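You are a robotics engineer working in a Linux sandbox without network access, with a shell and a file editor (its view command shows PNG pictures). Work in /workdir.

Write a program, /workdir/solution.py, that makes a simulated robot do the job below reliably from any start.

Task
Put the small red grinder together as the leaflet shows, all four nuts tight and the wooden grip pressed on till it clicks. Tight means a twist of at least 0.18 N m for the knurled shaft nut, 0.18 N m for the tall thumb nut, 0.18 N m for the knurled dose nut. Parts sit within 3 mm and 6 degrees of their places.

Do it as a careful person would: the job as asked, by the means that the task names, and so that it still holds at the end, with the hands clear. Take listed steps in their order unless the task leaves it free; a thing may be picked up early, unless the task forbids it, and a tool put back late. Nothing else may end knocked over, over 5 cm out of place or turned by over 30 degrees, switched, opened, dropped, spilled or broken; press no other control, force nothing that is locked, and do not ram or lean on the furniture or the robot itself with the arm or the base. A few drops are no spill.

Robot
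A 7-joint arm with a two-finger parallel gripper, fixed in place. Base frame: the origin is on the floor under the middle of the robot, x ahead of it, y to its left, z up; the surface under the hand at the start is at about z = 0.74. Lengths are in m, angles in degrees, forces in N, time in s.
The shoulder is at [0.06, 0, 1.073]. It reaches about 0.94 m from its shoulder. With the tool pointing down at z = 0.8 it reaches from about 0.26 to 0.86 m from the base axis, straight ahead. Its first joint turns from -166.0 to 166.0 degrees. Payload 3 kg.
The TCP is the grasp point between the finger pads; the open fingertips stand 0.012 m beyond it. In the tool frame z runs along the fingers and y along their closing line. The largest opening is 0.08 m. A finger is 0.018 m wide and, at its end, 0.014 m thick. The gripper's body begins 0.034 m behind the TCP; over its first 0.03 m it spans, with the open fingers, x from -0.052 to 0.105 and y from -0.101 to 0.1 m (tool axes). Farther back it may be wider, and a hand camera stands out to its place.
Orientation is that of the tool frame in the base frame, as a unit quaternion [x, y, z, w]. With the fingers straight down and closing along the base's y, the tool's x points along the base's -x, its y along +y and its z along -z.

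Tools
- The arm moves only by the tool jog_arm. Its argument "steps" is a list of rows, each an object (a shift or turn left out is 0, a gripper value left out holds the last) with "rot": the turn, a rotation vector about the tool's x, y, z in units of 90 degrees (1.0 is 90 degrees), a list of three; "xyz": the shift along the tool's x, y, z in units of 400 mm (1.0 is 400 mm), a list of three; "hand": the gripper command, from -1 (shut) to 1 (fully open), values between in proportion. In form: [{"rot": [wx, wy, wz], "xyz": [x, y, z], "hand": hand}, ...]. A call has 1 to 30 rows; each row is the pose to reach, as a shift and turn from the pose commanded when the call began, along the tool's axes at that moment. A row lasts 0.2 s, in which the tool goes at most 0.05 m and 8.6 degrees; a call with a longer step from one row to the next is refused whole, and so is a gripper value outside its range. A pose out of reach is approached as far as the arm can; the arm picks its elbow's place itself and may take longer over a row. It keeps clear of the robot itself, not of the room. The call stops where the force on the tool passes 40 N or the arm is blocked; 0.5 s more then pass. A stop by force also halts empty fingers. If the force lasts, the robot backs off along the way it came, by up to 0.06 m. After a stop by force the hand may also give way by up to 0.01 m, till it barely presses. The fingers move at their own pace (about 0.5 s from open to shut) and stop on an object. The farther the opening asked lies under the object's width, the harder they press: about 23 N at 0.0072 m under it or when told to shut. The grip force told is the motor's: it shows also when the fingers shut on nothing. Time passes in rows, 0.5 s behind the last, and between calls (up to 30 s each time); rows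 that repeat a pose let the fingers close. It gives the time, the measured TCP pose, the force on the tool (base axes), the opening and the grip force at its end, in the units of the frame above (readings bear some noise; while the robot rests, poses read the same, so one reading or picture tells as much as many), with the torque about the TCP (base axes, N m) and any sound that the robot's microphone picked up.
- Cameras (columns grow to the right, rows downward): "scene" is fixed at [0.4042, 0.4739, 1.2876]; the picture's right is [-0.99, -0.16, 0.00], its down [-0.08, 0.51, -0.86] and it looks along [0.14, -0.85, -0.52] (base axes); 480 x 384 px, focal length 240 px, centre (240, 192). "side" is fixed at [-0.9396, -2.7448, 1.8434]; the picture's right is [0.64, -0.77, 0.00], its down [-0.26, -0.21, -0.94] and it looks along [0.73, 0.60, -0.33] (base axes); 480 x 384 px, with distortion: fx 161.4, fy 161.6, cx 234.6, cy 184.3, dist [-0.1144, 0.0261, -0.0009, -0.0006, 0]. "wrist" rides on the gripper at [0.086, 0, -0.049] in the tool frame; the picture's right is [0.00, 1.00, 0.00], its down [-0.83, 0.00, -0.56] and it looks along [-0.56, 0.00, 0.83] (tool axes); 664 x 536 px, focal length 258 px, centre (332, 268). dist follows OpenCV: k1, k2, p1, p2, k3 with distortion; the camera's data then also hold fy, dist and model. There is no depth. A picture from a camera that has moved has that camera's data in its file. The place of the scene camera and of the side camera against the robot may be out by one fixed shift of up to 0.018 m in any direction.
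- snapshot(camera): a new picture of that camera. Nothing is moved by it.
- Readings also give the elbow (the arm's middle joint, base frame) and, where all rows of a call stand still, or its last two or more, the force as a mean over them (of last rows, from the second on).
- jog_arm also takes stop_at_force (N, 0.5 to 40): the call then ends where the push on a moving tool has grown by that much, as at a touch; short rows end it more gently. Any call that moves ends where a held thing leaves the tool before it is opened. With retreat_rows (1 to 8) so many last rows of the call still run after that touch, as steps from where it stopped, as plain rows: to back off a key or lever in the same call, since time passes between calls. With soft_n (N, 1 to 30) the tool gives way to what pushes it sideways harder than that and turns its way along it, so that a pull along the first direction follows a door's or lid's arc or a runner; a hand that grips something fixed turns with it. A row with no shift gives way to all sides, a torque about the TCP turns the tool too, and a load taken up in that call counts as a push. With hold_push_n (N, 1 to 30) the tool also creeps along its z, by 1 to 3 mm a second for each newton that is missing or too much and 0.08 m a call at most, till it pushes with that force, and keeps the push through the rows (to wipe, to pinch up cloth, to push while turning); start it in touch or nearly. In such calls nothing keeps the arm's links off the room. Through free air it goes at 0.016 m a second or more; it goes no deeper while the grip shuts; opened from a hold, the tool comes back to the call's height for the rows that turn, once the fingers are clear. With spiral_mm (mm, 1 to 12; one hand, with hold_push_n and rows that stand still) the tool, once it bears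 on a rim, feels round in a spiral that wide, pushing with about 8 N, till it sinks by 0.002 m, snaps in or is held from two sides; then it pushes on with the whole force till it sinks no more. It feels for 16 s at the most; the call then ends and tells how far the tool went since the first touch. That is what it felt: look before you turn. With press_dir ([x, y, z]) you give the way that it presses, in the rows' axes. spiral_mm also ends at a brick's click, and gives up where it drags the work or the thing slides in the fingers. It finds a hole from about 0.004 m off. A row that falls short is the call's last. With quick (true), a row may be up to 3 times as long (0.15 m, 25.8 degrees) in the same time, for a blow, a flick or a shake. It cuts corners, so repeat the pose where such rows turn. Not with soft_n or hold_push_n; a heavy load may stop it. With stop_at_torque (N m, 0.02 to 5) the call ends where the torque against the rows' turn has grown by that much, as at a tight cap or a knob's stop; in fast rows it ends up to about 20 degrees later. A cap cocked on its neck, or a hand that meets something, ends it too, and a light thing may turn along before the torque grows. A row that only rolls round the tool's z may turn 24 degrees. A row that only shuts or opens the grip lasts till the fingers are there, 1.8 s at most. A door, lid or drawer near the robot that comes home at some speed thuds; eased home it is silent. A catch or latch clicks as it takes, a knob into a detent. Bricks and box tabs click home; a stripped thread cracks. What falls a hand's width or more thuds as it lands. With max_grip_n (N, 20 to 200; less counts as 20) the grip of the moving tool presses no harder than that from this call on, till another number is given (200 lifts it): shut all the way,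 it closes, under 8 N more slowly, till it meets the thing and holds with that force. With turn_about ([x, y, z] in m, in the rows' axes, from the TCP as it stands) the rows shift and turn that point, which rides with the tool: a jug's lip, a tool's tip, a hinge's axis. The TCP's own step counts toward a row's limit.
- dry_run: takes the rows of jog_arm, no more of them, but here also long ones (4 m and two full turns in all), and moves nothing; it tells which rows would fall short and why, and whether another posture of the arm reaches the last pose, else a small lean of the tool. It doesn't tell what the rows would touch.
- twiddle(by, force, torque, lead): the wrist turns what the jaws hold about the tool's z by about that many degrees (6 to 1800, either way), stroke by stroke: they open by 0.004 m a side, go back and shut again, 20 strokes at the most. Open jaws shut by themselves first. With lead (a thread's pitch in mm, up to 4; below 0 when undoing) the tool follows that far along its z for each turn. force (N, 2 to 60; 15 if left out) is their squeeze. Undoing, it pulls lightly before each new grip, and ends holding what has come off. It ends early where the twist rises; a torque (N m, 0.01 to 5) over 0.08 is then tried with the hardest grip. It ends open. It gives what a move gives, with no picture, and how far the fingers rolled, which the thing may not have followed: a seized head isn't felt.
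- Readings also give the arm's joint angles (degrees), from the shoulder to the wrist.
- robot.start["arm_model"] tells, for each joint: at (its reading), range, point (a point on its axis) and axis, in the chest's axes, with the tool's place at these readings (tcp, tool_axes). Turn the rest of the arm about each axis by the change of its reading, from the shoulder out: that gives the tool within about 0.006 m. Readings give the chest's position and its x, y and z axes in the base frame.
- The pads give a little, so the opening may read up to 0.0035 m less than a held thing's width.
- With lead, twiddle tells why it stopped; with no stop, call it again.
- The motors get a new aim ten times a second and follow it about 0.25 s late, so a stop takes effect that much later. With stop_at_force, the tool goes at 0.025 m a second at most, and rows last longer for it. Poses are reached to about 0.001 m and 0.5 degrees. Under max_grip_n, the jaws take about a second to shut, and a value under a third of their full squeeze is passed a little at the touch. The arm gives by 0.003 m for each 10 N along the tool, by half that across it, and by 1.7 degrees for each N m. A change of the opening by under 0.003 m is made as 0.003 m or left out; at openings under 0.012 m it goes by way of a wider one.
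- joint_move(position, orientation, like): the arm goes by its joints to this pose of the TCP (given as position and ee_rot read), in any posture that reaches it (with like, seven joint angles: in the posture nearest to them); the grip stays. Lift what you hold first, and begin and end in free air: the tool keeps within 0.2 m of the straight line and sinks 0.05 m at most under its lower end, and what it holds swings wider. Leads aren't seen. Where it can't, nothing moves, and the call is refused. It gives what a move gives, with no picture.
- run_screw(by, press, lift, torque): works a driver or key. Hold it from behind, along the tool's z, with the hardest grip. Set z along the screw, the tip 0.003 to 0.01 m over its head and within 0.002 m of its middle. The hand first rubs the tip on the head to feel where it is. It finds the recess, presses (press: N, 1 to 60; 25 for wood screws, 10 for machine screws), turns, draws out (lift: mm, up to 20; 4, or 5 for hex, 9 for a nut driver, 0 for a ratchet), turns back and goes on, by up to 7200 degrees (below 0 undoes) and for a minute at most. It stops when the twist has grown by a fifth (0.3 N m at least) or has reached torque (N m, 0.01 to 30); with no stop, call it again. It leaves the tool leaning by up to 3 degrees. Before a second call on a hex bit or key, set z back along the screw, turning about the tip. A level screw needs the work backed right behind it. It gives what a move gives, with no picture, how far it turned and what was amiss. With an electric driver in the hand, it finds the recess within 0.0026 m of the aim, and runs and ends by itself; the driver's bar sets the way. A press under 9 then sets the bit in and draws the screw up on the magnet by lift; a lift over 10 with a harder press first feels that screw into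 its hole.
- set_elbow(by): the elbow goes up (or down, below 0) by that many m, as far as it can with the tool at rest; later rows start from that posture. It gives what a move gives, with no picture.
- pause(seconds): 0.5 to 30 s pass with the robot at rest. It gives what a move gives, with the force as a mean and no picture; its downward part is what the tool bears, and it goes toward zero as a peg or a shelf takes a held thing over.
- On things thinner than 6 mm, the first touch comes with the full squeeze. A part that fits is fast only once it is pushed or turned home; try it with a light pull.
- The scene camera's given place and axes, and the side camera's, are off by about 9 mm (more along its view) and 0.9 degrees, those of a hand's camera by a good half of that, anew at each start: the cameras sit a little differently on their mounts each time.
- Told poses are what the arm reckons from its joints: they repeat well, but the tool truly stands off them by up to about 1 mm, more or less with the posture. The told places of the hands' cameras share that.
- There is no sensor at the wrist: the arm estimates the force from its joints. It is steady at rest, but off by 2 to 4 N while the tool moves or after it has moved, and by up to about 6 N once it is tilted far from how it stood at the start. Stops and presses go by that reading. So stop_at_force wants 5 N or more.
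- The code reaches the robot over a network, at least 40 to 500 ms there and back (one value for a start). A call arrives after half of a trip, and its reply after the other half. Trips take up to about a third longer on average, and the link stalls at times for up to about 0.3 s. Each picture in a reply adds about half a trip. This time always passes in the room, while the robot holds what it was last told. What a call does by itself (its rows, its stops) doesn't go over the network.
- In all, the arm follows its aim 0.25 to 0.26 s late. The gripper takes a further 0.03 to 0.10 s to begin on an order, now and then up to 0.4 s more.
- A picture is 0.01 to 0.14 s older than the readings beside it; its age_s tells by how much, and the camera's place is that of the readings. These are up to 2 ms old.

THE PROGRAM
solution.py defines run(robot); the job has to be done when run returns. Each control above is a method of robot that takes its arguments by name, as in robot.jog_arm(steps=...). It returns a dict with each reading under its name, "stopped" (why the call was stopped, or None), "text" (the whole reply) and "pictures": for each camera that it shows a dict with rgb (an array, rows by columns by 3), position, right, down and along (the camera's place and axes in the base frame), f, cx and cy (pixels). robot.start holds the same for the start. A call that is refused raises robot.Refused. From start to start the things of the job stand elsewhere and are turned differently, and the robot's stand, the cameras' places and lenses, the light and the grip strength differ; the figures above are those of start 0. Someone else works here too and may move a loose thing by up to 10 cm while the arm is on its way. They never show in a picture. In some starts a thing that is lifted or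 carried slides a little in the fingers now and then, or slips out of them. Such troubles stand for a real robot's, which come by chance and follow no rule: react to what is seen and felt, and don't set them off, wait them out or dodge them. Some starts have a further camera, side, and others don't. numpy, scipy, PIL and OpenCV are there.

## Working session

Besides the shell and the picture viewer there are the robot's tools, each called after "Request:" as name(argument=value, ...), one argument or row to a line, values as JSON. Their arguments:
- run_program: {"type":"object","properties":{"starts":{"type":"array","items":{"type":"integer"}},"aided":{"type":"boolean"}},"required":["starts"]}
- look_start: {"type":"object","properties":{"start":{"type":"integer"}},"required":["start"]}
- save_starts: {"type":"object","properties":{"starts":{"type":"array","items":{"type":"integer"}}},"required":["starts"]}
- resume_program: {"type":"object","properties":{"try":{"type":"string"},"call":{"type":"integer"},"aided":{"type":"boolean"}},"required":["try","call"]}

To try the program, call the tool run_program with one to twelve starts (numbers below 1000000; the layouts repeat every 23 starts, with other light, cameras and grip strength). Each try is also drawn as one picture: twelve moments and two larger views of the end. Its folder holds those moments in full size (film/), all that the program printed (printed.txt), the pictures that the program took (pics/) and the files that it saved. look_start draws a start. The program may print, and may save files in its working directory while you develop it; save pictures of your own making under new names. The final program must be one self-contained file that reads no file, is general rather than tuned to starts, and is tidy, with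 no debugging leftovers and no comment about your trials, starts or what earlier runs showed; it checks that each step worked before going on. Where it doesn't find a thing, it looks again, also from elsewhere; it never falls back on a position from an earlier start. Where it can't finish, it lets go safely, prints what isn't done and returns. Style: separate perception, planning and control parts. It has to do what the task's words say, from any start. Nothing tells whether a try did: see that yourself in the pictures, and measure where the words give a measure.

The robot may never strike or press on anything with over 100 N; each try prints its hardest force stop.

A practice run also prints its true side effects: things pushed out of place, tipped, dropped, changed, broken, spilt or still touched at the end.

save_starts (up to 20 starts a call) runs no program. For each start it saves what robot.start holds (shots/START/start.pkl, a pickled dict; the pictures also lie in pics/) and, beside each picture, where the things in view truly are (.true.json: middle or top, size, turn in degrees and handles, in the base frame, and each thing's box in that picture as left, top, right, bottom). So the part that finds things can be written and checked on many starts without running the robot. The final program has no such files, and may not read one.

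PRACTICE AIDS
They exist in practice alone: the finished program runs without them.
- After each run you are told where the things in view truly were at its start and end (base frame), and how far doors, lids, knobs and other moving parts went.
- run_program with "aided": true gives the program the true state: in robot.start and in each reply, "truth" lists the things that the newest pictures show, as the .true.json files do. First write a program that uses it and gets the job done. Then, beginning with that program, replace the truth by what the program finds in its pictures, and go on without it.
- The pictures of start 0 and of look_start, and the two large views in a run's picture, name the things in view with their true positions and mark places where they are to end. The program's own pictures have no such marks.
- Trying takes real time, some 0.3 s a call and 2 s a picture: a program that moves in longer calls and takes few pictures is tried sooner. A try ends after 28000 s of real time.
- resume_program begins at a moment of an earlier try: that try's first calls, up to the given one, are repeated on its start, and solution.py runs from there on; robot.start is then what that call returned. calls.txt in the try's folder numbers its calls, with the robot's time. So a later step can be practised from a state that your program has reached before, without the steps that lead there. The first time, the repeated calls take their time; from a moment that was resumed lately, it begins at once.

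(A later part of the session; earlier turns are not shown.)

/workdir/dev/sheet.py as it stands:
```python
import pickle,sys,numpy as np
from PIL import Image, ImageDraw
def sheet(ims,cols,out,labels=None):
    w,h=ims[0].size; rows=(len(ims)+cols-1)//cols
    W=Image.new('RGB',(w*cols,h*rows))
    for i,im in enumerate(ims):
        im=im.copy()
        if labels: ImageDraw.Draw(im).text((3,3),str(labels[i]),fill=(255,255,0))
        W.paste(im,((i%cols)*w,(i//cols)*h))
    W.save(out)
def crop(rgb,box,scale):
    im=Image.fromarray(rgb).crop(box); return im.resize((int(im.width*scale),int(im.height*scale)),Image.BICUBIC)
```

```bash
cd /workdir && cat src/a_geometry.py src/b_kit.py
```

```text
"""Assembles the small red grinder as its leaflet shows.

The file has four parts: geometry (frames, solids and the drawings of the kit), perception
(finding and measuring things with the wrist camera), planning (reach and clearance) and control
(moving the arm and fitting the parts).
"""
import functools
import itertools

import cv2
import numpy as np
from scipy.spatial.transform import Rotation

MM = 0.001
DEG = np.pi / 180
X, Y, Z = np.eye(3)


# ======================================================================================
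# Geometry
# ======================================================================================

def frame(position=(0, 0, 0), rotation=None):
    pose = np.eye(4)
    pose[:3, 3] = position
    if rotation is not None:
        pose[:3, :3] = rotation
    return pose


def turn(vector):
    return cv2.Rodrigues(np.asarray(vector, float))[0]


def turn_vector(rotation):
    return Rotation.from_matrix(rotation[:3, :3]).as_rotvec()


def inverse(pose):
    return frame(-pose[:3, :3].T @ pose[:3, 3], pose[:3, :3].T)


def apply(pose, points):
    return np.asarray(points) @ pose[:3, :3].T + pose[:3, 3]


def shifted(pose, shift):
    return frame(pose[:3, 3] + shift, pose[:3, :3])


def nudged(pose, step):
    """The pose shifted by step[:3] and turned about its own origin by step[3:], in the parent's axes."""
    return frame(pose[:3, 3] + step[:3], turn(step[3:6]) @ pose[:3, :3])


def unit(vectors):
    vectors = np.asarray(vectors, float)
    return vectors / (np.linalg.norm(vectors, axis=-1, keepdims=True) + 1e-12)


def wrap(angle):
    return (angle + np.pi) % (2 * np.pi) - np.pi


def heading(vector):
    return float(np.arctan2(vector[1], vector[0]))


def level(angle):
    return np.array([np.cos(angle), np.sin(angle), 0.0])


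def line_points(start, end, step):
    count = int(np.clip(np.linalg.norm(end - start) / step, 1, 40))
    share = (np.arange(count)[:, None] + 0.5) / count
    return start + share * (end - start), np.tile(unit(end - start), (count, 1))


class Round:
    """A cylinder, cone or tube along z, given in mm; radius and bore may be (bottom, top) pairs."""

    def __init__(self, z0, z1, radius, bore=0.0, at=(0, 0), gap=0.0, rims="bt"):
        self.z = np.array([z0, z1]) * MM
        self.radius = np.ones(2) * radius * MM
        self.bore = np.ones(2) * bore * MM
        self.at = np.array([at[0], at[1], 0.0]) * MM
        self.gap = gap * DEG
        self.rims = rims

    def circle(self, radius, z, step):
        count = int(np.clip(2 * np.pi * radius / step, 10, 90))
        angle = self.gap + (np.arange(count) + 0.5) * 2 * (np.pi - self.gap) / count
        cos, sin = np.cos(angle), np.sin(angle)
        return self.at + np.c_[radius * cos, radius * sin, 0 * cos + z], np.c_[-sin, cos, 0 * cos]

    def outline(self, eye, step):
        """Points and directions of the edges that may show from the eye."""
        found = [self.circle(radii[end], self.z[end], step) for end in (0, 1) if "bt"[end] in self.rims
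                 for radii in (self.radius, self.bore) if radii[end] > 0]
        eye = eye - self.at
        slope = (self.radius[1] - self.radius[0]) / (self.z[1] - self.z[0])
        cosine = (self.radius[0] + slope * (eye[2] - self.z[0])) / (np.hypot(eye[0], eye[1]) + 1e-9)
        if abs(cosine) < 0.95 and self.z[1] - self.z[0] > 2.5 * MM:
            for side in (-1, 1):
                angle = heading(eye) + side * np.arccos(cosine)
                if abs(wrap(angle)) >= self.gap:
                    ends = self.at + self.radius[:, None] * level(angle) + self.z[:, None] * Z
                    found.append(line_points(ends[0], ends[1], step))
        return found

    def distance(self, points):
        """About how far the points are outside the solid (below 0 inside)."""
        local = points - self.at
        rho = np.hypot(local[..., 0], local[..., 1])
        share = np.clip((local[..., 2] - self.z[0]) / (self.z[1] - self.z[0]), 0, 1)
        across = rho - (self.radius[0] + share * (self.radius[1] - self.radius[0]))
        if self.bore.any():
            across = np.maximum(across, self.bore[0] + share * (self.bore[1] - self.bore[0]) - rho)
        if self.gap:
            across = np.maximum(across, rho * (self.gap - np.abs(np.arctan2(local[..., 1], local[..., 0]))))
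        along = np.maximum(self.z[0] - local[..., 2], local[..., 2] - self.z[1])
        return np.where((across > 0) & (along > 0), np.hypot(across, along), np.maximum(across, along))

    def skin(self, step):
        """Points all over the surface."""
        corners = np.array([[self.bore[0], self.z[0]], [self.radius[0], self.z[0]],
                            [self.radius[1], self.z[1]], [self.bore[1], self.z[1]], [self.bore[0], self.z[0]]])
        rings = []
        for start, end in zip(corners, corners[1:]):
            for radius, z in np.linspace(start, end, int(np.linalg.norm(end - start) / step) + 2)[:-1]:
                angle = np.linspace(self.gap, 2 * np.pi - self.gap, int(2 * np.pi * radius / step) + 2)
                rings.append(np.c_[radius * np.cos(angle), radius * np.sin(angle), 0 * angle + z])
        return self.at + np.vstack(rings)

    def hull(self):
        angle = np.linspace(0, 2 * np.pi, 24, endpoint=False)
        return self.at + np.vstack([np.c_[radius * np.cos(angle), radius * np.sin(angle), 0 * angle + z]
                                    for radius, z in zip(self.radius, self.z)])

    def bounds(self):
        reach = self.radius.max()
        return self.at + [-reach, -reach, self.z[0]], self.at + [reach, reach, self.z[1]]

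    def hides(self, points, eye):
        enter, leave = box_crossing(points, eye, *self.bounds())
        hidden = np.zeros(len(points), bool)
        near = np.flatnonzero(enter < leave)
        if len(near):
            count = 40 if self.bore.any() else 12
            share = enter[near, None] + (leave - enter)[near, None] * np.linspace(0.02, 0.98, count)
            samples = points[near, None] + share[..., None] * (eye - points[near, None])
            hidden[near] = (self.distance(samples) < -0.15 * MM).any(axis=1)
        return hidden


class Block:
    """A box given in mm by its x, y and z spans, then turned about z by yaw degrees."""

    def __init__(self, xs, ys, zs, yaw=0.0, edges="xyz"):
        self.edges = edges
        self.low, self.high = np.sort(np.array([xs, ys, zs], float) * MM).T
        self.axes = turn(Z * yaw * DEG)

    def outline(self, eye, step):
        found = []
        for axis in range(3):
            if "xyz"[axis] not in self.edges or self.high[axis] - self.low[axis] < 2.5 * MM:
                continue
            for first, second in itertools.product((self.low, self.high), repeat=2):
                start = self.low.copy()
                start[axis - 1], start[axis - 2] = first[axis - 1], second[axis - 2]
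                end = start.copy()
                end[axis] = self.high[axis]
                found.append(line_points(self.axes @ start, self.axes @ end, step))
        return found

    def distance(self, points):
        local = points @ self.axes
        outside = np.maximum(self.low - local, local - self.high)
        return np.linalg.norm(np.maximum(outside, 0), axis=-1) + np.minimum(outside.max(axis=-1), 0)

    def skin(self, step):
        ticks = [np.linspace(low, high, int((high - low) / step) + 2) for low, high in zip(self.low, self.high)]
        faces = [np.meshgrid(*(tick[[0, -1]] if index == axis else tick for index, tick in enumerate(ticks)))
                 for axis in range(3)]
        return np.vstack([np.stack(face, axis=-1).reshape(-1, 3) for face in faces]) @ self.axes.T

    def hull(self):
        return np.array(list(itertools.product(*zip(self.low, self.high)))) @ self.axes.T

    def bounds(self):
        return self.hull().min(axis=0), self.hull().max(axis=0)

    def hides(self, points, eye):
        enter, leave = box_crossing(points @ self.axes, eye @ self.axes,
                                    self.low + 0.15 * MM, self.high - 0.15 * MM)
        return enter < leave


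def box_crossing(points, eye, low, high):
    """Where the lines from the points (0) to the eye (1) enter and leave a box."""
    way = eye - points + 1e-12
    first, second = (low - points) / way, (high - points) / way
    return np.maximum(np.minimum(first, second).max(axis=1), 0), np.minimum(np.maximum(first, second).min(axis=1), 1)


class Shape:
    """A thing made of solids."""

    def __init__(self, *solids):
        self.solids = solids
        lows, highs = zip(*(solid.bounds() for solid in solids))
        self.low, self.high = np.min(lows, axis=0), np.max(highs, axis=0)
        self.middle = (self.low + self.high) / 2
        self.span = float(np.linalg.norm(self.high - self.low)) / 2

    def hides(self, points, eye):
        hidden = np.zeros(len(points), bool)
        near = np.flatnonzero(np.less(*box_crossing(points, eye, self.low, self.high)))
        for solid in self.solids if len(near) else ():
            hidden[near] |= solid.hides(points[near], eye)
        return hidden

    def outline(self, eye, step):
        points, ways = map(np.vstack, zip(*(edge for solid in self.solids for edge in solid.outline(eye, step))))
        seen = ~self.hides(points, eye)
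        return points[seen], ways[seen]

    @functools.lru_cache(maxsize=None)
    def skin(self, step):
        return np.vstack([solid.skin(step) for solid in self.solids])

    def distance(self, points):
        return np.min([solid.distance(points) for solid in self.solids], axis=0)


# The grinder's frame has its origin on the table under the burr shaft, x toward the doser and y
# toward the lever. A part's frame has its origin in the middle of its foot, z up as it is fitted.

TABLE = 0.74

BODY = Shape(
    Block((-73, 198), (-73.7, 73.7), (0, 16)),
    Round(16, 133, 66, rims="b"), Round(133, 145, 66.8),
    Round(145, 160, 4.7, rims="b"), Round(160, 174, 3.9, rims="t"),
    *(Round(145, 189, 3.8, at=(0, side * 54)) for side in (1, -1)),
    Block((62.2, 70.2), (-14.3, 14.3), (100, 176.4)), Block((31.5, 62.2), (-10.7, 10.7), (145, 162.5)),
    Round(86, 100, 48, at=(112, 0), rims="b"), Round(100, 108, 48, bore=45.3, at=(112, 0), rims="t"),
    Round(100, 157, 4, at=(112, 0)),
    Block((103.4, 120.6), (40, 100), (85, 90)), Round(90, 102, 2.8, at=(112, 90)),
    *(Block((72, 180), (side * 51.2, side * 60.2), (16, 24), edges="x") for side in (1, -1)),
    *(Block((-10, 10), (side * 73, side * 97), (0, 3), edges="") for side in (1, -1)))

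PAD_MIDDLE = 3.4 * MM


def hand_shape(opening):
    """The fingers and the edge of the hand, as far as the wrist camera can see them."""
    half = opening / 2 / MM
    return Shape(*(Block((-width, width), (side * (half + inner), side * (half + outer)), span)
                   for side in (1, -1)
                   for width, inner, outer, span in ((9, 0, 14, (-6, 12)), (10.5, 7, 21, (-19, -4)),
                                                     (11, 13, 27, (-34, -16)))),
                 Block((-22, 22), (-102, 102), (-34, -60)))
```

```bash
cd /workdir && cat src/c_view.py src/e_chain.py dev/lib.py dev/arm0.py
```

```text
# ======================================================================================
# Perception
# ======================================================================================

class Mount:
    """Where the wrist camera sits: as told against the tool, and how far the truth is from that."""

    def __init__(self):
        self.samples = []
        self.told = np.eye(4)
        self.error = np.eye(4)

    def note(self, tool, camera):
        self.samples.append(inverse(tool) @ camera)
        stack = np.array(self.samples)
        self.told = frame(np.median(stack[:, :3, 3], axis=0), Rotation.from_matrix(stack[:, :3, :3]).mean().as_matrix())

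    @property
    def true(self):
        return self.told @ self.error


class View:
    """One picture of the wrist camera."""

    def __init__(self, picture, tool, opening, mount):
        self.focal = float(picture["f"])
        self.centre = np.array([picture["cx"], picture["cy"]]) - 0.5
        self.rgb = np.ascontiguousarray(picture["rgb"], np.uint8)
        if picture.get("dist") is not None:
            lens = np.array([[self.focal, 0, self.centre[0]], [0, picture.get("fy", self.focal), self.centre[1]], Z])
            plain = np.array([[self.focal, 0, self.centre[0]], [0, self.focal, self.centre[1]], Z])
            self.rgb = cv2.undistort(self.rgb, lens, np.array(picture["dist"], float), None, plain)
        left, _, right = np.linalg.svd(np.c_[picture["right"], picture["down"], picture["along"]])
        self.told = frame(picture["position"], left @ right)
        self.opening = opening
        self.mount = mount
        mount.note(tool, self.told)

    @property
    def camera(self):
        return self.told @ self.mount.error

    @property
    def tool(self):
        return self.told @ inverse(self.mount.told)

    def tones(self):
        """The picture on a scale on which grain is about even from dark to light."""
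        return cv2.GaussianBlur(np.sqrt(self.rgb.astype(np.float32) + 8), (0, 0), 0.6)

    def pixels(self, in_camera):
        return self.focal * in_camera[..., :2] / np.maximum(in_camera[..., 2:], 1e-3) + self.centre

    def project(self, points):
        return self.pixels(apply(inverse(self.camera), points))

    def paint(self, canvas, shape, pose):
        """Fills the shape's silhouette on the canvas."""
        for solid in shape.solids:
            points = apply(inverse(self.camera) @ pose, solid.hull())
            if points[:, 2].max() > 0.01:
                hull = cv2.convexHull(np.clip(self.pixels(points[points[:, 2] > 0.01]), -4000, 4000).astype(np.float32))
                cv2.fillConvexPoly(canvas, np.round(hull * 8).astype(np.int32), 1, shift=3)
        return canvas

    def clear(self):
        """The pixels that the hand does not cover."""
        hand = self.paint(np.zeros(self.rgb.shape[:2], np.uint8), hand_shape(self.opening), self.tool)
        reach = 5 if self.mount.error[:3, 3].any() else 51
        clear = 1 - cv2.dilate(hand, np.ones((reach, reach), np.uint8))
        clear[:3], clear[-3:], clear[:, :3], clear[:, -3:] = 0, 0, 0, 0
        return clear

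    def shows(self, pixels):
        return sample(self.clear, pixels, cv2.INTER_NEAREST) > 0


def sample(image, pixels, interpolation=cv2.INTER_LINEAR):
    """The image at the given pixel places; 0 outside it."""
    pixels = np.clip(pixels, -9999, 9999).astype(np.float32)
    if pixels.size == 0:
        return np.zeros(pixels.shape[:-1] + image.shape[2:], image.dtype)
    grid = pixels if pixels.ndim == 3 else pixels.reshape(1, -1, 2)
    return cv2.remap(image, grid, None, interpolation).reshape(pixels.shape[:-1] + image.shape[2:])


def visible_outline(view, shape, pose, screens=(), spacing=3.0):
    """The shape's visible edge points in the camera's frame, with their pixels and picture normals."""
    placed = inverse(view.camera) @ pose
    distance = np.linalg.norm(apply(placed, shape.middle))
    points, ways = shape.outline(inverse(placed)[:3, 3], spacing * distance / view.focal)
    in_camera = apply(placed, points)
    pixels = view.pixels(in_camera)
    ways = view.pixels(apply(placed, points + ways * 1e-4)) - pixels
    keep = view.shows(pixels) & (in_camera[:, 2] > 0.02)
    for other, other_pose in screens:
        local = inverse(other_pose) @ view.camera
        keep[keep] = ~other.hides(apply(local, in_camera[keep]), local[:3, 3])
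    return in_camera[keep], pixels[keep], unit(np.c_[-ways[:, 1], ways[:, 0]])[keep]


def edge_offsets(view, pixels, normals, reach):
    """How far along the normals the picture's edges lie from the pixels, and how much to trust each."""
    ticks = np.arange(-reach - 1, reach + 1.01, 0.25)
    across = pixels[:, None] + ticks[:, None] * normals[:, None]
    along = np.c_[-normals[:, 1], normals[:, 0]][:, None]
    profile = sum(sample(view.tones, across + side * along, cv2.INTER_CUBIC) for side in (-1, 0, 1)) / 3
    slope = np.linalg.norm(profile[:, 4:] - profile[:, :-4], axis=2)
    ticks = ticks[3:-3]
    before, here, after = slope[:, :-2], slope[:, 1:-1], slope[:, 2:]
    merit = np.where((here >= before) & (here > after), np.minimum(here, 3), 0) * np.exp(-(ticks / reach) ** 2)
    best = np.arange(len(pixels)), merit.argmax(axis=1)
    bend = before[best] - 2 * here[best] + after[best] - 1e-9
    offsets = ticks[best[1]] + 0.25 * np.clip(0.5 * (before[best] - after[best]) / bend, -1, 1)
    return offsets, np.clip((here[best] - 0.2) / 0.6, 0, 1) * (merit[best] > 0)


def fit(shape, pose, views, spread, reaches=(4, 2.5, 1.5), screens=(), axes=np.eye(3), mount_spread=None):
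    """Moves the pose till the shape's edges lie on those of the views.

    spread is the doubt about the three shifts and three turns along the given axes; 0 holds one fast.
    With mount_spread the camera's mount is fitted as well.
    """
    spread = np.r_[spread, np.zeros(6) if mount_spread is None else mount_spread]
    moved = np.zeros(12)
    for reach in reaches:
        slopes, offsets, trust = [], [], []
        for view in views:
            points, pixels, normals = visible_outline(view, shape, pose, screens)
            if not len(points):
                continue
            pull = view.focal / points[:, 2:] * np.c_[normals, -(normals * points[:, :2]).sum(axis=1) / points[:, 2]]
            world_pull = pull @ view.camera[:3, :3].T
            lever = apply(view.camera, points) - pose[:3, 3]
            slopes.append(np.c_[world_pull @ axes, np.cross(lever, world_pull) @ axes, -pull, -np.cross(points, pull)])
            offset, weight = edge_offsets(view, pixels, normals, reach)
            offsets.append(offset)
            trust.append(weight)
        if not slopes:
            break
        slopes, offsets, trust = np.vstack(slopes) * spread, np.concatenate(offsets), np.concatenate(trust)
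        step = np.zeros(12)
        for width in (0.8, 0.6, 0.45, 0.3, 0.25, 0.25):
            weighted = slopes.T * trust / (1 + ((offsets - slopes @ step) / (width * reach)) ** 2)
            step = np.linalg.solve(weighted @ slopes + np.eye(12), weighted @ offsets - moved)
        moved += step
        step *= spread
        pose = nudged(pose, np.r_[axes @ step[:3], axes @ step[3:6]])
        if mount_spread is not None:
            views[0].mount.error = views[0].mount.error @ frame(step[6:9], turn(step[9:]))
    return pose


def grain_field(tones):
    """Edge directions as doubled-angle vectors whose length saturates with contrast."""
    dx, dy = cv2.Sobel(tones, cv2.CV_32F, 1, 0, scale=0.125), cv2.Sobel(tones, cv2.CV_32F, 0, 1, scale=0.125)
    add = np.ones((1, 3), np.float32)
    xx, yy, xy = cv2.transform(dx * dx, add), cv2.transform(dy * dy, add), cv2.transform(dx * dy, add)
    return np.dstack([xx - yy, 2 * xy]) / (xx + yy + 0.3 ** 2)[..., None]


def doubled(normals):
    return np.c_[normals[:, 0] ** 2 - normals[:, 1] ** 2, 2 * normals[:, 0] * normals[:, 1]]


# ======================================================================================
# Planning
# ======================================================================================

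class Chain:
    """The arm's kinematics, for many postures at once."""

    def __init__(self, start):
        model = start["arm_model"]
        chest = frame(start["chest position"], np.array(start["chest axes"], float).T)
        self.rest = np.radians(model["at"])
        self.low, self.high = np.radians(model["range"]).T
        self.points = apply(chest, model["point"])
        self.axes = unit(np.array(model["axis"]) @ chest[:3, :3].T)
        self.tool = chest @ frame(model["tcp"], Rotation.from_matrix(np.array(model["tool_axes"]).T).as_matrix())
        self.shoulder = self.points[1]
        self.cross = np.array([np.cross(np.eye(3), axis) for axis in self.axes])

    def forward(self, joints):
        """The tool's poses, and the joints' points and axes."""
        rotation, shift = np.tile(np.eye(3), (len(joints), 1, 1)), np.zeros((len(joints), 3))
        points, axes = [], []
        for angle, point, axis, cross in zip((joints - self.rest).T, self.points, self.axes, self.cross):
            points.append(rotation @ point + shift)
            axes.append(rotation @ axis)
            angle = angle[:, None, None]
            rotation = rotation @ (np.eye(3) + np.sin(angle) * cross + (1 - np.cos(angle)) * (cross @ cross))
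            shift = points[-1] - rotation @ point
        poses = np.tile(np.eye(4), (len(joints), 1, 1))
        poses[:, :3, :3], poses[:, :3, 3] = rotation, shift
        return poses @ self.tool, np.stack(points, axis=1), np.stack(axes, axis=1)

    def seeds(self, poses):
        """Elbow-up postures that face the poses and have about their roll."""
        wrists = poses[:, :3, 3] - 0.2 * poses[:, :3, 2] - self.shoulder
        joints = np.tile(np.radians([0.0, 25, 0, 100, 0, 70, 0]), (len(poses), 1))
        joints[:, 0] = np.arctan2(wrists[:, 1], wrists[:, 0])
        relative = self.forward(joints)[0][:, :3, :3].transpose(0, 2, 1) @ poses[:, :3, :3]
        roll = np.arctan2(relative[:, 1, 0] - relative[:, 0, 1], relative[:, 0, 0] + relative[:, 1, 1])
        middle = (self.low[6] + self.high[6]) / 2
        joints[:, 6] = middle + wrap(roll - middle)
        return joints

    def solve(self, poses, seeds=None):
        """Postures for the poses, and the room (radians) that each leaves to a limit; below 0 if none."""
        joints = self.seeds(poses) if seeds is None else np.array(np.broadcast_to(seeds, (len(poses), 7)))
        low = self.low.copy()
        low[3] = 28 * DEG
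        liked = joints.copy()
        for count in range(30):
            reached, points, axes = self.forward(joints)
            miss = np.c_[poses[:, :3, 3] - reached[:, :3, 3], 0.3 * Rotation.from_matrix(
                poses[:, :3, :3] @ reached[:, :3, :3].transpose(0, 2, 1)).as_rotvec()]
            slope = np.concatenate([np.cross(axes, reached[:, None, :3, 3] - points), 0.3 * axes], axis=2)
            drift = (liked - joints) * np.array([0, 0, 0.3, 0, 0.1, 0, 0]) * (count < 20)
            square = slope.transpose(0, 2, 1) @ slope + np.eye(6) * (2e-3 if count < 10 else 2e-5)
            wanted = miss - np.einsum("nji,nj->ni", slope, drift)
            step = drift + (slope @ np.linalg.solve(square, wanted[..., None]))[..., 0]
            step /= np.maximum(1, np.abs(step).max(axis=1, keepdims=True) / 0.4)
            joints = np.clip(joints + step, low, self.high)
        room = np.minimum(joints - low, self.high - joints).min(axis=1)
        return joints, np.where(np.linalg.norm(miss, axis=1) < 0.3 * MM, room, -1.0)
import sys,glob,pickle,time,json,os
sys.path[:0]=['dev']
_src=''.join(open(f).read() for f in sorted(glob.glob('src/*.py')))
open('dev/_all.py','w').write(_src)
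from _all import *
from sheet import *
np.set_printoptions(precision=3,suppress=True,linewidth=160)
def tool_of(r): return frame(r['position'],Rotation.from_quat(r['ee_rot']).as_matrix())
def draw(view,items,scale=2,box=None):
    box=box or (0,0,664,536); im=np.array(crop(view.rgb,box,scale))
    for sh,T,*lab in items:
        _,px,_=visible_outline(view,sh,T)
        for u,v in (px-box[:2]+.5)*scale-.5: cv2.circle(im,(int(round(u)),int(round(v))),1 if scale>1.9 else 0,(0,255,0),-1)
        if lab and len(px): cv2.putText(im,str(lab[0]),tuple(((px.min(0)-box[:2])*scale).astype(int)),0,0.45,(255,255,0),1)
    return Image.fromarray(im)
import pickle,time
np.set_printoptions(precision=2,suppress=True,linewidth=160)
def down(az,tilt=0): return turn(Z*az*DEG)@turn(-Y*tilt*DEG)@np.diag([-1.,1,-1])
class A:
    def __init__(s,robot):
        s.r=robot; s.last=robot.start; s.cmd=s.meas(); s.shots=[]
    def meas(s): return frame(s.last['position'],Rotation.from_quat(s.last['ee_rot']).as_matrix())
    def rep(s,tag):
        l=s.last; m=s.meas()
        extra=[x for x in l['text'].split('\n') if x.split(':')[0] not in('time','position','ee_rot','force','ft_torque','opening','grasp_force','joint angles','elbow','chest position','chest axes',"joints allow a turn about the tool's z of")]
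        print(f"{tag} t={l['time']} z={m[2,3]*1000-740:.1f} err={(m[:3,3]-s.cmd[:3,3])*1000} rot={turn_vector(m[:3,:3]@s.cmd[:3,:3].T)/DEG} F={l['force']} M={l['ft_torque']} o={l['opening']*1000:.1f} g={l['grasp_force']}",extra or '')
    def jm(s,p,R,like=None,tag=None):
        kw={} if like is None else {'like':list(map(float,like))}
        s.last=s.r.joint_move(position=[float(v) for v in p],orientation=Rotation.from_matrix(R).as_quat().tolist(),**kw); s.cmd=frame(p,R)
        if tag: s.rep(tag)
    def go(s,p=None,R=None,step=0.04,hold=0,hand=None,tag=None,**kw):
        T=frame(s.cmd[:3,3] if p is None else p,s.cmd[:3,:3] if R is None else R)
        d=inverse(s.cmd)@T; v=turn_vector(d); n=int(max(1,np.ceil(np.linalg.norm(d[:3,3])/step),np.ceil(np.linalg.norm(v)/(8*DEG))))
        rows=[{'xyz':(d[:3,3]*min(k,n)/n/0.4).tolist(),'rot':(v*min(k,n)/n/(np.pi/2)).tolist()} for k in range(1,n+1+hold)]
        if hand is not None:
            for r in rows: r['hand']=hand/40-1
        s.last=s.r.jog_arm(steps=rows,**kw); s.cmd=T
        if tag: s.rep(tag)
        if s.last['stopped']: s.cmd=s.meas()
    def by(s,d,**kw): s.go(s.cmd[:3,3]+np.array(d)*MM,**kw)
    def sync(s): s.cmd=s.meas()
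    def snap(s,tag=''):
        r=s.r.snapshot(camera='wrist'); p=dict(r['pictures']['wrist']); p['tag']=tag
        p['read']={k:v for k,v in s.last.items() if k not in('pictures','arm_model')}; p['truth']=r.get('truth')
        s.shots.append(p); pickle.dump(s.shots,open('shots.pkl','wb')); return p
    def truth(s,name):
        for t in s.shots[-1]['truth'] if s.shots else s.r.start['truth']:
            if name in t['name']:
                print('   truth',t['name'],apply(inverse(BODY),t['centre'])*1000,'yaw',t['yaw']-135,'tilt',t['tilt'],t['size'])
    def fly(s,p,R,h=1.0):
        c=s.cmd[:3,3]
        if c[2]<h: s.go([c[0],c[1],h])
        s.jm([p[0],p[1],h],R); s.go([p[0],p[1],p[2]+0.02]); s.go(p,step=0.01)
BODY=frame([0.5265,-0.2865,0.74],turn(Z*134.9*DEG))
def B(x,y,z): return apply(BODY,np.array([x,y,z])*MM)
def W(x,y,z): return np.array([x,y,z+740])*MM
```

```bash
cd /workdir && cat dev/e1.py dev/sheet.py dev/base.py && cat runs/006_start0/printed.txt | head -60 && cat runs/006_start0/calls.txt | head -30; ls start0/pics shots/0 shots/0/pics
```

```text
def run(robot):
    d=Dev(robot)
    t=time.time()
    r=robot.jog_arm(steps=[{'xyz':[0,0,0.02]}]); print(time.time()-t,r.keys(),list(r.get('pictures',{})),r['text'])
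    t=time.time(); r=robot.snapshot(camera='wrist'); print(time.time()-t,r.keys())
    def view(tg,dist,lean,az,tag,roll=None):
        tg=np.array(tg); a=np.radians(az); l=np.radians(lean)
        cam=tg+dist*np.array([-np.cos(a)*np.sin(l),-np.sin(a)*np.sin(l),np.cos(l)])
        p,R=look(cam,tg,a)
        cur=np.array(d.last['position'])
        try:
            if np.linalg.norm(cur[:2]-p[:2])>0.05 and (cur[2]<0.99 or p[2]<0.99):
                Rc=Rot.from_quat(d.last['ee_rot']).as_matrix()
                if cur[2]<0.99: d.jm([cur[0],cur[1],1.0],Rc)
                if p[2]<0.99: d.jm([p[0],p[1],1.0],R)
            d.jm(p,R); robot.pause(seconds=0.5); d.snap(tag)
        except robot.Refused as e: print(tag,'refused',e)
    B=[0.529,-0.29,0.88]; D=[0.45,-0.209,0.85]
    for az in (-45,-135,45): view([0.48,-0.24,0.8],0.38,15,az,'body%d'%az)
    for az in (-45,-135,45): view(B,0.17,35,az,'top%d'%az)
    view(B,0.17,0,-45,'toptop')
    for az in (-45,45): view(D,0.19,40,az,'doser%d'%az)
    view(D,0.19,0,-45,'dosertop')
    for n,tg,az in [('carrier',[.608,-.125,.747],-90),('ring',[.589,.141,.744],0),('spring',[.673,.119,.747],0),('housing',[.786,.099,.77],0),
        ('housing2',[.786,.099,.77],70),('hopper',[.663,-.304,.83],-135),('guard',[.83,-.152,.79],-10),('llid',[.498,-.509,.76],-45),('star',[.447,-.035,.75],0),
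        ('plate',[.332,-.395,.747],-90),('sweeper',[.143,-.379,.746],-70),('glass',[.322,-.661,.80],-60),('slid',[.058,-.482,.755],-90),('tray',[.258,-.302,.748],-70),
        ('thumb',[.63,.191,.751],20),('grip',[.66,-.02,.75],0),('rack',[.56,.04,.75],0)]:
        view(tg,0.15 if n!='hopper' else 0.2,30,az,n)
    d.save()
import pickle,sys,numpy as np
from PIL import Image, ImageDraw
def sheet(ims,cols,out,labels=None):
    w,h=ims[0].size; rows=(len(ims)+cols-1)//cols
    W=Image.new('RGB',(w*cols,h*rows))
    for i,im in enumerate(ims):
        im=im.copy()
        if labels: ImageDraw.Draw(im).text((3,3),str(labels[i]),fill=(255,255,0))
        W.paste(im,((i%cols)*w,(i//cols)*h))
    W.save(out)
def crop(rgb,box,scale):
    im=Image.fromarray(rgb).crop(box); return im.resize((int(im.width*scale),int(im.height*scale)),Image.BICUBIC)
import numpy as np, pickle, time
from scipy.spatial.transform import Rotation as Rot
CAM_P=np.array([0.0869,0.0003,-0.0483])
_a=np.arcsin(0.5625)
CAM_R=np.array([[0,1,0],[-np.cos(_a),0,-np.sin(_a)],[-np.sin(_a),0,np.cos(_a)]]).T
def look(cam,target,az):
    """camera at cam looking at target; picture's down points toward azimuth az"""
    cam=np.array(cam,float)
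    z=np.array(target,float)-cam; z/=np.linalg.norm(z)
    y=np.array([np.cos(az),np.sin(az),0.]); x=np.cross(y,z); x/=np.linalg.norm(x); y=np.cross(z,x)
    R=np.c_[x,y,z]@CAM_R.T
    return cam-R@CAM_P,R
def down(az,tilt=0):
    """tool down, -x toward az; tilt>0 leans fingers toward az"""
    R=Rot.from_euler('z',az).as_matrix()@Rot.from_euler('y',-tilt).as_matrix()@np.diag([-1.,1,-1])
    return R
class Dev:
    def __init__(s,robot):
        s.r=robot; s.last=robot.start; s.shots=[]
    def jm(s,p,R,like=None):
        kw={} if like is None else {'like':list(map(float,like))}
        s.last=s.r.joint_move(position=[float(v) for v in p],orientation=Rot.from_matrix(R).as_quat().tolist(),**kw)
        return s.last
    def snap(s,tag=''):
        r=s.r.snapshot(camera='wrist'); p=dict(r['pictures']['wrist']); p['tag']=tag
        p['read']={k:v for k,v in s.last.items() if k not in('pictures','arm_model')}; p['truth']=r.get('truth')
        s.shots.append(p); return p
    def save(s): pickle.dump(s.shots,open('shots.pkl','wb'))
jm t=2.5 z=260.0 err=[-0.7 -1.2  0. ] rot=[-0.07  0.25 -0.04] F=[1.1, -0.5, -1.2] M=[0.26, 0.13, -0.08] o=79.9 g=0.1 
hand t=4.3 z=259.9 err=[ 0.1  0.2 -0.1] rot=[-0.07  0.25 -0.04] F=[0.4, -1.3, -0.9] M=[0.33, 0.04, -0.03] o=44.9 g=0.0 ['mean force: [0.99, -0.61, -1.05]']
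go t=6.1 z=60.0 err=[0.4 0.2 0. ] rot=[ 0.11 -0.02 -0.04] F=[0.7, -0.1, 1.7] M=[0.04, 0.25, -0.05] o=44.9 g=0.0 
pause t=7.3 z=59.9 err=[ 0.2  0.3 -0.1] rot=[ 0.    0.   -0.04] F=[1.3, 0.1, 1.7] M=[0.09, 0.27, -0.06] o=44.9 g=0.1 ['mean force: [1.32, 0.12, 1.6]']
tiny t=8.1 z=59.9 err=[-0.1  0.3 -0.1] rot=[ 0.    0.   -0.04] F=[1.3, 0.1, 1.6] M=[0.1, 0.28, -0.06] o=44.9 g=0.0 
tiny t=8.9 z=59.9 err=[-0.4  0.3 -0.1] rot=[ 0.    0.   -0.04] F=[1.3, 0.0, 1.6] M=[0.1, 0.27, -0.06] o=44.9 g=0.0 
tiny t=9.7 z=60.1 err=[-0.2 -0.1  0.1] rot=[ 0.    0.   -0.04] F=[0.1, 0.8, 0.3] M=[-0.04, 0.11, -0.04] o=44.9 g=0.1 
tiny t=10.6 z=60.2 err=[0.1 0.  0.2] rot=[ 0.    0.   -0.04] F=[0.1, 0.8, 0.3] M=[-0.04, 0.11, -0.04] o=44.9 g=0.0 
tiny t=11.4 z=60.2 err=[0.4 0.  0.2] rot=[ 0.    0.   -0.04] F=[0.1, 0.7, 0.3] M=[-0.03, 0.1, -0.04] o=44.9 g=0.0 
tiny t=12.2 z=60.4 err=[-0.1 -0.2  0.4] rot=[ 0.    0.   -0.04] F=[0.0, 1.7, 0.6] M=[0.01, 0.08, -0.06] o=44.9 g=0.1 
tiny t=13.0 z=60.2 err=[-0.4  0.2  0.2] rot=[ 0.    0.   -0.04] F=[0.8, 1.0, 0.4] M=[0.11, 0.22, -0.02] o=44.9 g=0.1 
tiny t=13.8 z=60.3 err=[-0.1 -0.2  0.3] rot=[ 0.11 -0.02 -0.04] F=[1.5, 0.8, 0.1] M=[-0.03, 0.29, -0.16] o=44.9 g=0.0 
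down t=15.2 z=20.9 err=[-0.5 -0.1 -0.1] rot=[ 0.    0.   -0.04] F=[-1.5, -1.7, 3.3] M=[0.23, -0.02, 0.05] o=44.9 g=0.1 
shut t=16.8 z=21.4 err=[-0.4  0.   0.4] rot=[ 0.    0.   -0.04] F=[1.0, -2.4, 4.1] M=[0.16, 0.15, -0.02] o=22.8 g=23.1 ['mean force: [0.57, -2.12, 3.7]']
lift t=17.9 z=61.1 err=[-0.4  0.5  0.1] rot=[ 0.    0.   -0.04] F=[-0.8, 0.6, -1.3] M=[0.11, 0.13, -0.09] o=22.8 g=23.5 
   truth burr carrier [  56.87 -171.73   48.  ] yaw 14.0 tilt 1 [0.052, 0.054, 0.015]
above t=24.6 z=199.6 err=[-0.1  0.   0.6] rot=[ 0.04  0.11 -0.03] F=[2.4, 0.0, 1.8] M=[0.11, 0.31, -0.06] o=22.8 g=22.9 
   truth burr carrier [ -0.7   -1.42 186.  ] yaw -11.0 tilt 1 [0.052, 0.054, 0.015]
insert t=27.1 z=166.5 err=[-0.1  0.   3.5] rot=[-0.06  0.15 -0.03] F=[-2.2, 0.3, 1.6] M=[0.03, -0.03, 0.08] o=22.8 g=23.3 ["stopped in row 1: the force on the tool changed by as much as was asked; the commanded pose now lies on the row's line, as far along as the tool got"]
   truth burr carrier [ -0.7   -1.42 153.  ] yaw -11.0 tilt 1 [0.052, 0.054, 0.015]
still t=28.5 z=166.5 err=[0. 0. 0.] rot=[ 0.11 -0.04 -0.  ] F=[-1.9, 0.0, 1.3] M=[0.03, -0.03, 0.09] o=22.8 g=23.2 ['mean force: [-1.92, 0.08, 1.33]']
open t=29.5 z=166.5 err=[0. 0. 0.] rot=[ 0.11 -0.04 -0.  ] F=[-1.9, 0.0, 1.3] M=[0.05, -0.04, 0.09] o=39.6 g=0.0 ['mean force: [-1.85, 0.0, 1.24]']
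up t=30.6 z=206.5 err=[0.  0.2 0. ] rot=[0. 0. 0.] F=[0.1, -0.7, -1.5] M=[0.28, 0.06, -0.03] o=39.6 g=0.1 
   truth burr carrier [ -0.7   -1.42 152.  ] yaw -11.0 tilt 0 [0.052, 0.054, 0.015]
ring t=39.2 z=28.4 err=[ 0.9  0.  14.4] rot=[-1.19 -2.23 -0.59] F=[-12.8, -0.6, 32.0] M=[-0.92, -0.97, -0.37] o=62.0 g=0.0 
shut t=40.1 z=22.3 err=[ 1.7 -2.9  8.3] rot=[-1.24 -1.5  -0.59] F=[-1.8, 1.0, 3.6] M=[-0.05, 0.01, -0.14] o=34.0 g=0.6 ['mean force: [-9.29, -2.51, 30.47]', 'stops so far: 1, the hardest at 116 N', 'stopped in row 1: the force on the tool passed its limit at 116 N (the readings are from after the stop); the commanded pose is now the measured one']
lift t=41.1 z=61.7 err=[-0.3  0.3 -0.6] rot=[ 0.04 -0.11  0.05] F=[-0.1, -2.1, 0.7] M=[0.35, 0.11, -0.09] o=34.0 g=0.1 ['stops so far: 1, the hardest at 116 N']
   truth burr ring [ 258.7  -344.62    4.  ] yaw -90.0 tilt 0 [0.05, 0.05, 0.009]
   truth coil spring [ 183.82 -390.      7.  ] yaw -205.0 tilt 90 [0.014, 0.014, 0.022]
above t=48.4 z=192.4 err=[-0.4  0.3  0.4] rot=[-0.17  0.19  0.08] F=[2.2, -0.2, 1.9] M=[0.07, 0.22, 0.05] o=34.0 g=0.0 ['stops so far: 1, the hardest at 116 N']
   truth burr ring [ 258.7  -344.62    4.  ] yaw -90.0 tilt 0 [0.05, 0.05, 0.009]
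   truth coil spring [ -30.9 -123.8    7. ] yaw 1.0 tilt 90 [0.014, 0.014, 0.022]
   truth coil spring [ 183.82 -390.      7.  ] yaw -205.0 tilt 90 [0.014, 0.014, 0.022]
insert t=50.8 z=165.6 err=[0.3 0.5 1.6] rot=[-0.11  0.04  0.08] F=[0.8, -0.6, -0.3] M=[0.03, 0.2, -0.03] o=34.0 g=0.0 ['stops so far: 1, the hardest at 116 N', "stopped in row 1: the force on the tool changed by as much as was asked; the commanded pose now lies on the row's line, as far along as the tool got"]
   truth burr ring [ 258.7  -344.62    4.  ] yaw -90.0 tilt 0 [0.05, 0.05, 0.009]
   truth coil spring [ -30.9 -123.8    7. ] yaw 1.0 tilt 90 [0.014, 0.014, 0.022]
   truth coil spring [ 183.82 -390.      7.  ] yaw -205.0 tilt 90 [0.014, 0.014, 0.022]
open t=56.6 z=165.5 err=[-0.1 -0.2 -0.1] rot=[0. 0. 0.] F=[-0.3, -0.8, -0.5] M=[0.01, 0.18, -0.05] o=50.2 g=0.1 ['mean force: [-0.33, -0.74, -0.5]', 'stops so far: 1, the hardest at 116 N']
up t=57.7 z=205.6 err=[ 0.2 -0.5  0. ] rot=[0. 0. 0.] F=[-0.6, 0.7, -1.4] M=[0.1, 0.13, -0.14] o=60.1 g=0.1 ['stops so far: 1, the hardest at 116 N']
   truth burr ring [ 258.7  -344.62    4.  ] yaw -90.0 tilt 0 [0.05, 0.05, 0.009]
   truth coil spring [ -30.9 -123.8    7. ] yaw 1.0 tilt 90 [0.014, 0.014, 0.022]
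   truth coil spring [ 183.82 -390.      7.  ] yaw -205.0 tilt 90 [0.014, 0.014, 0.022]
nut t=65.9 z=16.2 err=[0.3 0.  0.2] rot=[-0.11  0.02  0.08] F=[1.3, 0.5, 2.7] M=[-0.01, 0.15, -0.07] o=45.9 g=0.0 ['stops so far: 1, the hardest at 116 N']
shut t=67.4 z=15.7 err=[ 0.   0.3 -0.3] rot=[-0.09  0.13  0.08] F=[0.9, 1.0, 1.5] M=[0.0, 0.07, -0.09] o=27.4 g=22.8 ['mean force: [0.93, 0.9, 1.57]', 'stops so far: 1, the hardest at 116 N']
lift t=68.4 z=56.2 err=[-0.2  0.4  0.2] rot=[-0.07  0.25  0.08] F=[0.6, -0.3, -1.6] M=[0.06, 0.23, -0.13] o=27.4 g=22.7 ['stops so far: 1, the hardest at 116 N']
   truth knurled shaft nut [-158.02 -211.7    47.  ] yaw -89.0 tilt 0 [0.03, 0.03, 0.014]
above t=75.3 z=194.4 err=[0.2 0.4 0.4] rot=[-0.21  0.09  0.23] F=[0.8, 0.8, 1.2] M=[-0.07, 0.07, -0.13] o=27.4 g=22.8 ['stops so far: 1, the hardest at 116 N']
   truth knurled shaft nut [  0.    -0.71 186.  ] yaw -113.0 tilt 0 [0.03, 0.03, 0.014]
insert t=76.9 z=185.1 err=[ 0.   0.3 10.1] rot=[-0.21  0.09  0.23] F=[2.7, 1.4, 1.3] M=[-0.04, 0.32, -0.11] o=27.4 g=22.8 ['stops so far: 1, the hardest at 116 N', "stopped in row 1: the force on the tool changed by as much as was asked; the commanded pose now lies on the row's line, as far along as the tool got"]
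   truth knurled shaft nut [  0.    -0.71 176.  ] yaw -113.0 tilt 0 [0.03, 0.03, 0.014]
twiddle t=137.2 z=182.7 err=[ 0.1 -0.3 -2.4] rot=[  0.14  -0.12 -91.07] F=[-1.0, -1.1, 2.0] M=[0.05, 0.15, 0.02] o=42.6 g=0.0 ['mean force: [-0.97, -1.12, 2.08]', 'stops so far: 1, the hardest at 116 N', 'fingers rolled: 990.0', 'strokes: 7']
[-8.7, 12.9, -23.0, 127.1, 7.8, 41.4, 98.9] {'stopped': None, 'time': 137.2, 'position': [0.5266, -0.2865, 0.9227], 'ee_rot': [0.927, 0.376, 0.0, -0.001], 'force': [-1.0, -1.1, 2.0], 'mean force': [-0.97, -1.12, 2.08], 'ft_torque': [0.05, 0.15, 0.02], 'opening': 0.0426, 'grasp_force': 0.0, 'joint angles': [-8.7, 12.9, -23.0, 127.1, 7.8, 41.4, 98.9], 'elbow': [0.1981, -0.0539, 1.364], 'chest position': [0.0001, -0.0, 1.0729], 'chest axes': [[1.0, 0.0, 0.0], [0.0, 1.0, 0.0], [0.0, 0.0, 1.0]], 'stops so far': '1, the hardest at 116 N', 'fingers rolled': 990.0, 'strokes': 7}
   truth knurled shaft nut [  0.    -0.71 173.  ] yaw -23.0 tilt 0 [0.03, 0.03, 0.014]
twiddle t=206.0 z=179.1 err=[ 0.   0.  -3.6] rot=[-0.83  0.53 -1.59] F=[1.1, -0.6, -0.3] M=[0.23, 0.28, -0.21] o=42.6 g=0.2 ['mean force: [1.01, -0.62, -0.38]', 'stops so far: 1, the hardest at 116 N', 'fingers rolled: 1080.0', 'strokes: 7']
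[-5.1, 13.7, -26.4, 127.1, 7.8, 41.0, 100.6] 
   truth knurled shaft nut [  0.    -0.71 169.  ] yaw -25.0 tilt 0 [0.03, 0.03, 0.014]
twiddle t=260.8 z=177.1 err=[ 0.1  0.3 -2. ] rot=[  0.19   1.33 104.43] F=[1.1, 0.8, -1.9] M=[-0.09, 0.2, 0.07] o=42.6 g=0.1 ['mean force: [0.98, 0.78, -1.74]', 'stops so far: 1, the hardest at 116 N', 'fingers rolled: 660.0', 'strokes: 6', 'stopped: the twist at the wrist rose to the torque asked for']
[-16.8, 12.6, -14.6, 127.9, 3.4, 39.2, -0.6] 
   truth knurled shaft nut [  0.    -0.71 167.  ] yaw 37.0 tilt 0 [0.03, 0.03, 0.014]
twiddle t=272.1 z=177.1 err=[0. 0. 0.] rot=[ 0.45 -0.49  0.59] F=[-0.3, 0.5, 1.0] M=[0.1, -0.02, -0.03] o=42.6 g=0.1 ['mean force: [-0.31, 0.49, 1.01]', 'stops so far: 1, the hardest at 116 N', 'fingers rolled: 0.0', 'strokes: 2', 'stopped: the twist at the wrist rose to the torque asked for']
1 2.5 s joint_move
2 4.3 s jog_arm
3 6.1 s jog_arm
4 7.3 s pause
5 8.1 s jog_arm
6 8.9 s jog_arm
7 9.7 s jog_arm
8 10.6 s jog_arm
9 11.4 s jog_arm
10 12.2 s jog_arm
11 13.0 s jog_arm
12 13.8 s jog_arm
13 15.2 s jog_arm
14 16.8 s jog_arm
15 17.9 s jog_arm
16 18.1 s snapshot
17 19.8 s jog_arm
18 21.6 s joint_move
19 22.6 s jog_arm
20 24.6 s jog_arm
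21 24.7 s snapshot
22 27.1 s jog_arm
23 27.2 s snapshot
24 28.5 s jog_arm
25 29.5 s jog_arm
26 30.6 s jog_arm
27 30.8 s snapshot
28 31.8 s jog_arm
29 32.9 s jog_arm
30 35.4 s joint_move
shots/0:
pics
start.pkl

shots/0/pics:
000_scene.json
000_scene.png
000_scene.true.json
000_side.json
000_side.png
000_side.true.json
000_wrist.json
000_wrist.png
000_wrist.true.json

start0/pics:
000_scene.json
000_scene.png
000_side.json
000_side.png
000_wrist.json
000_wrist.png
```

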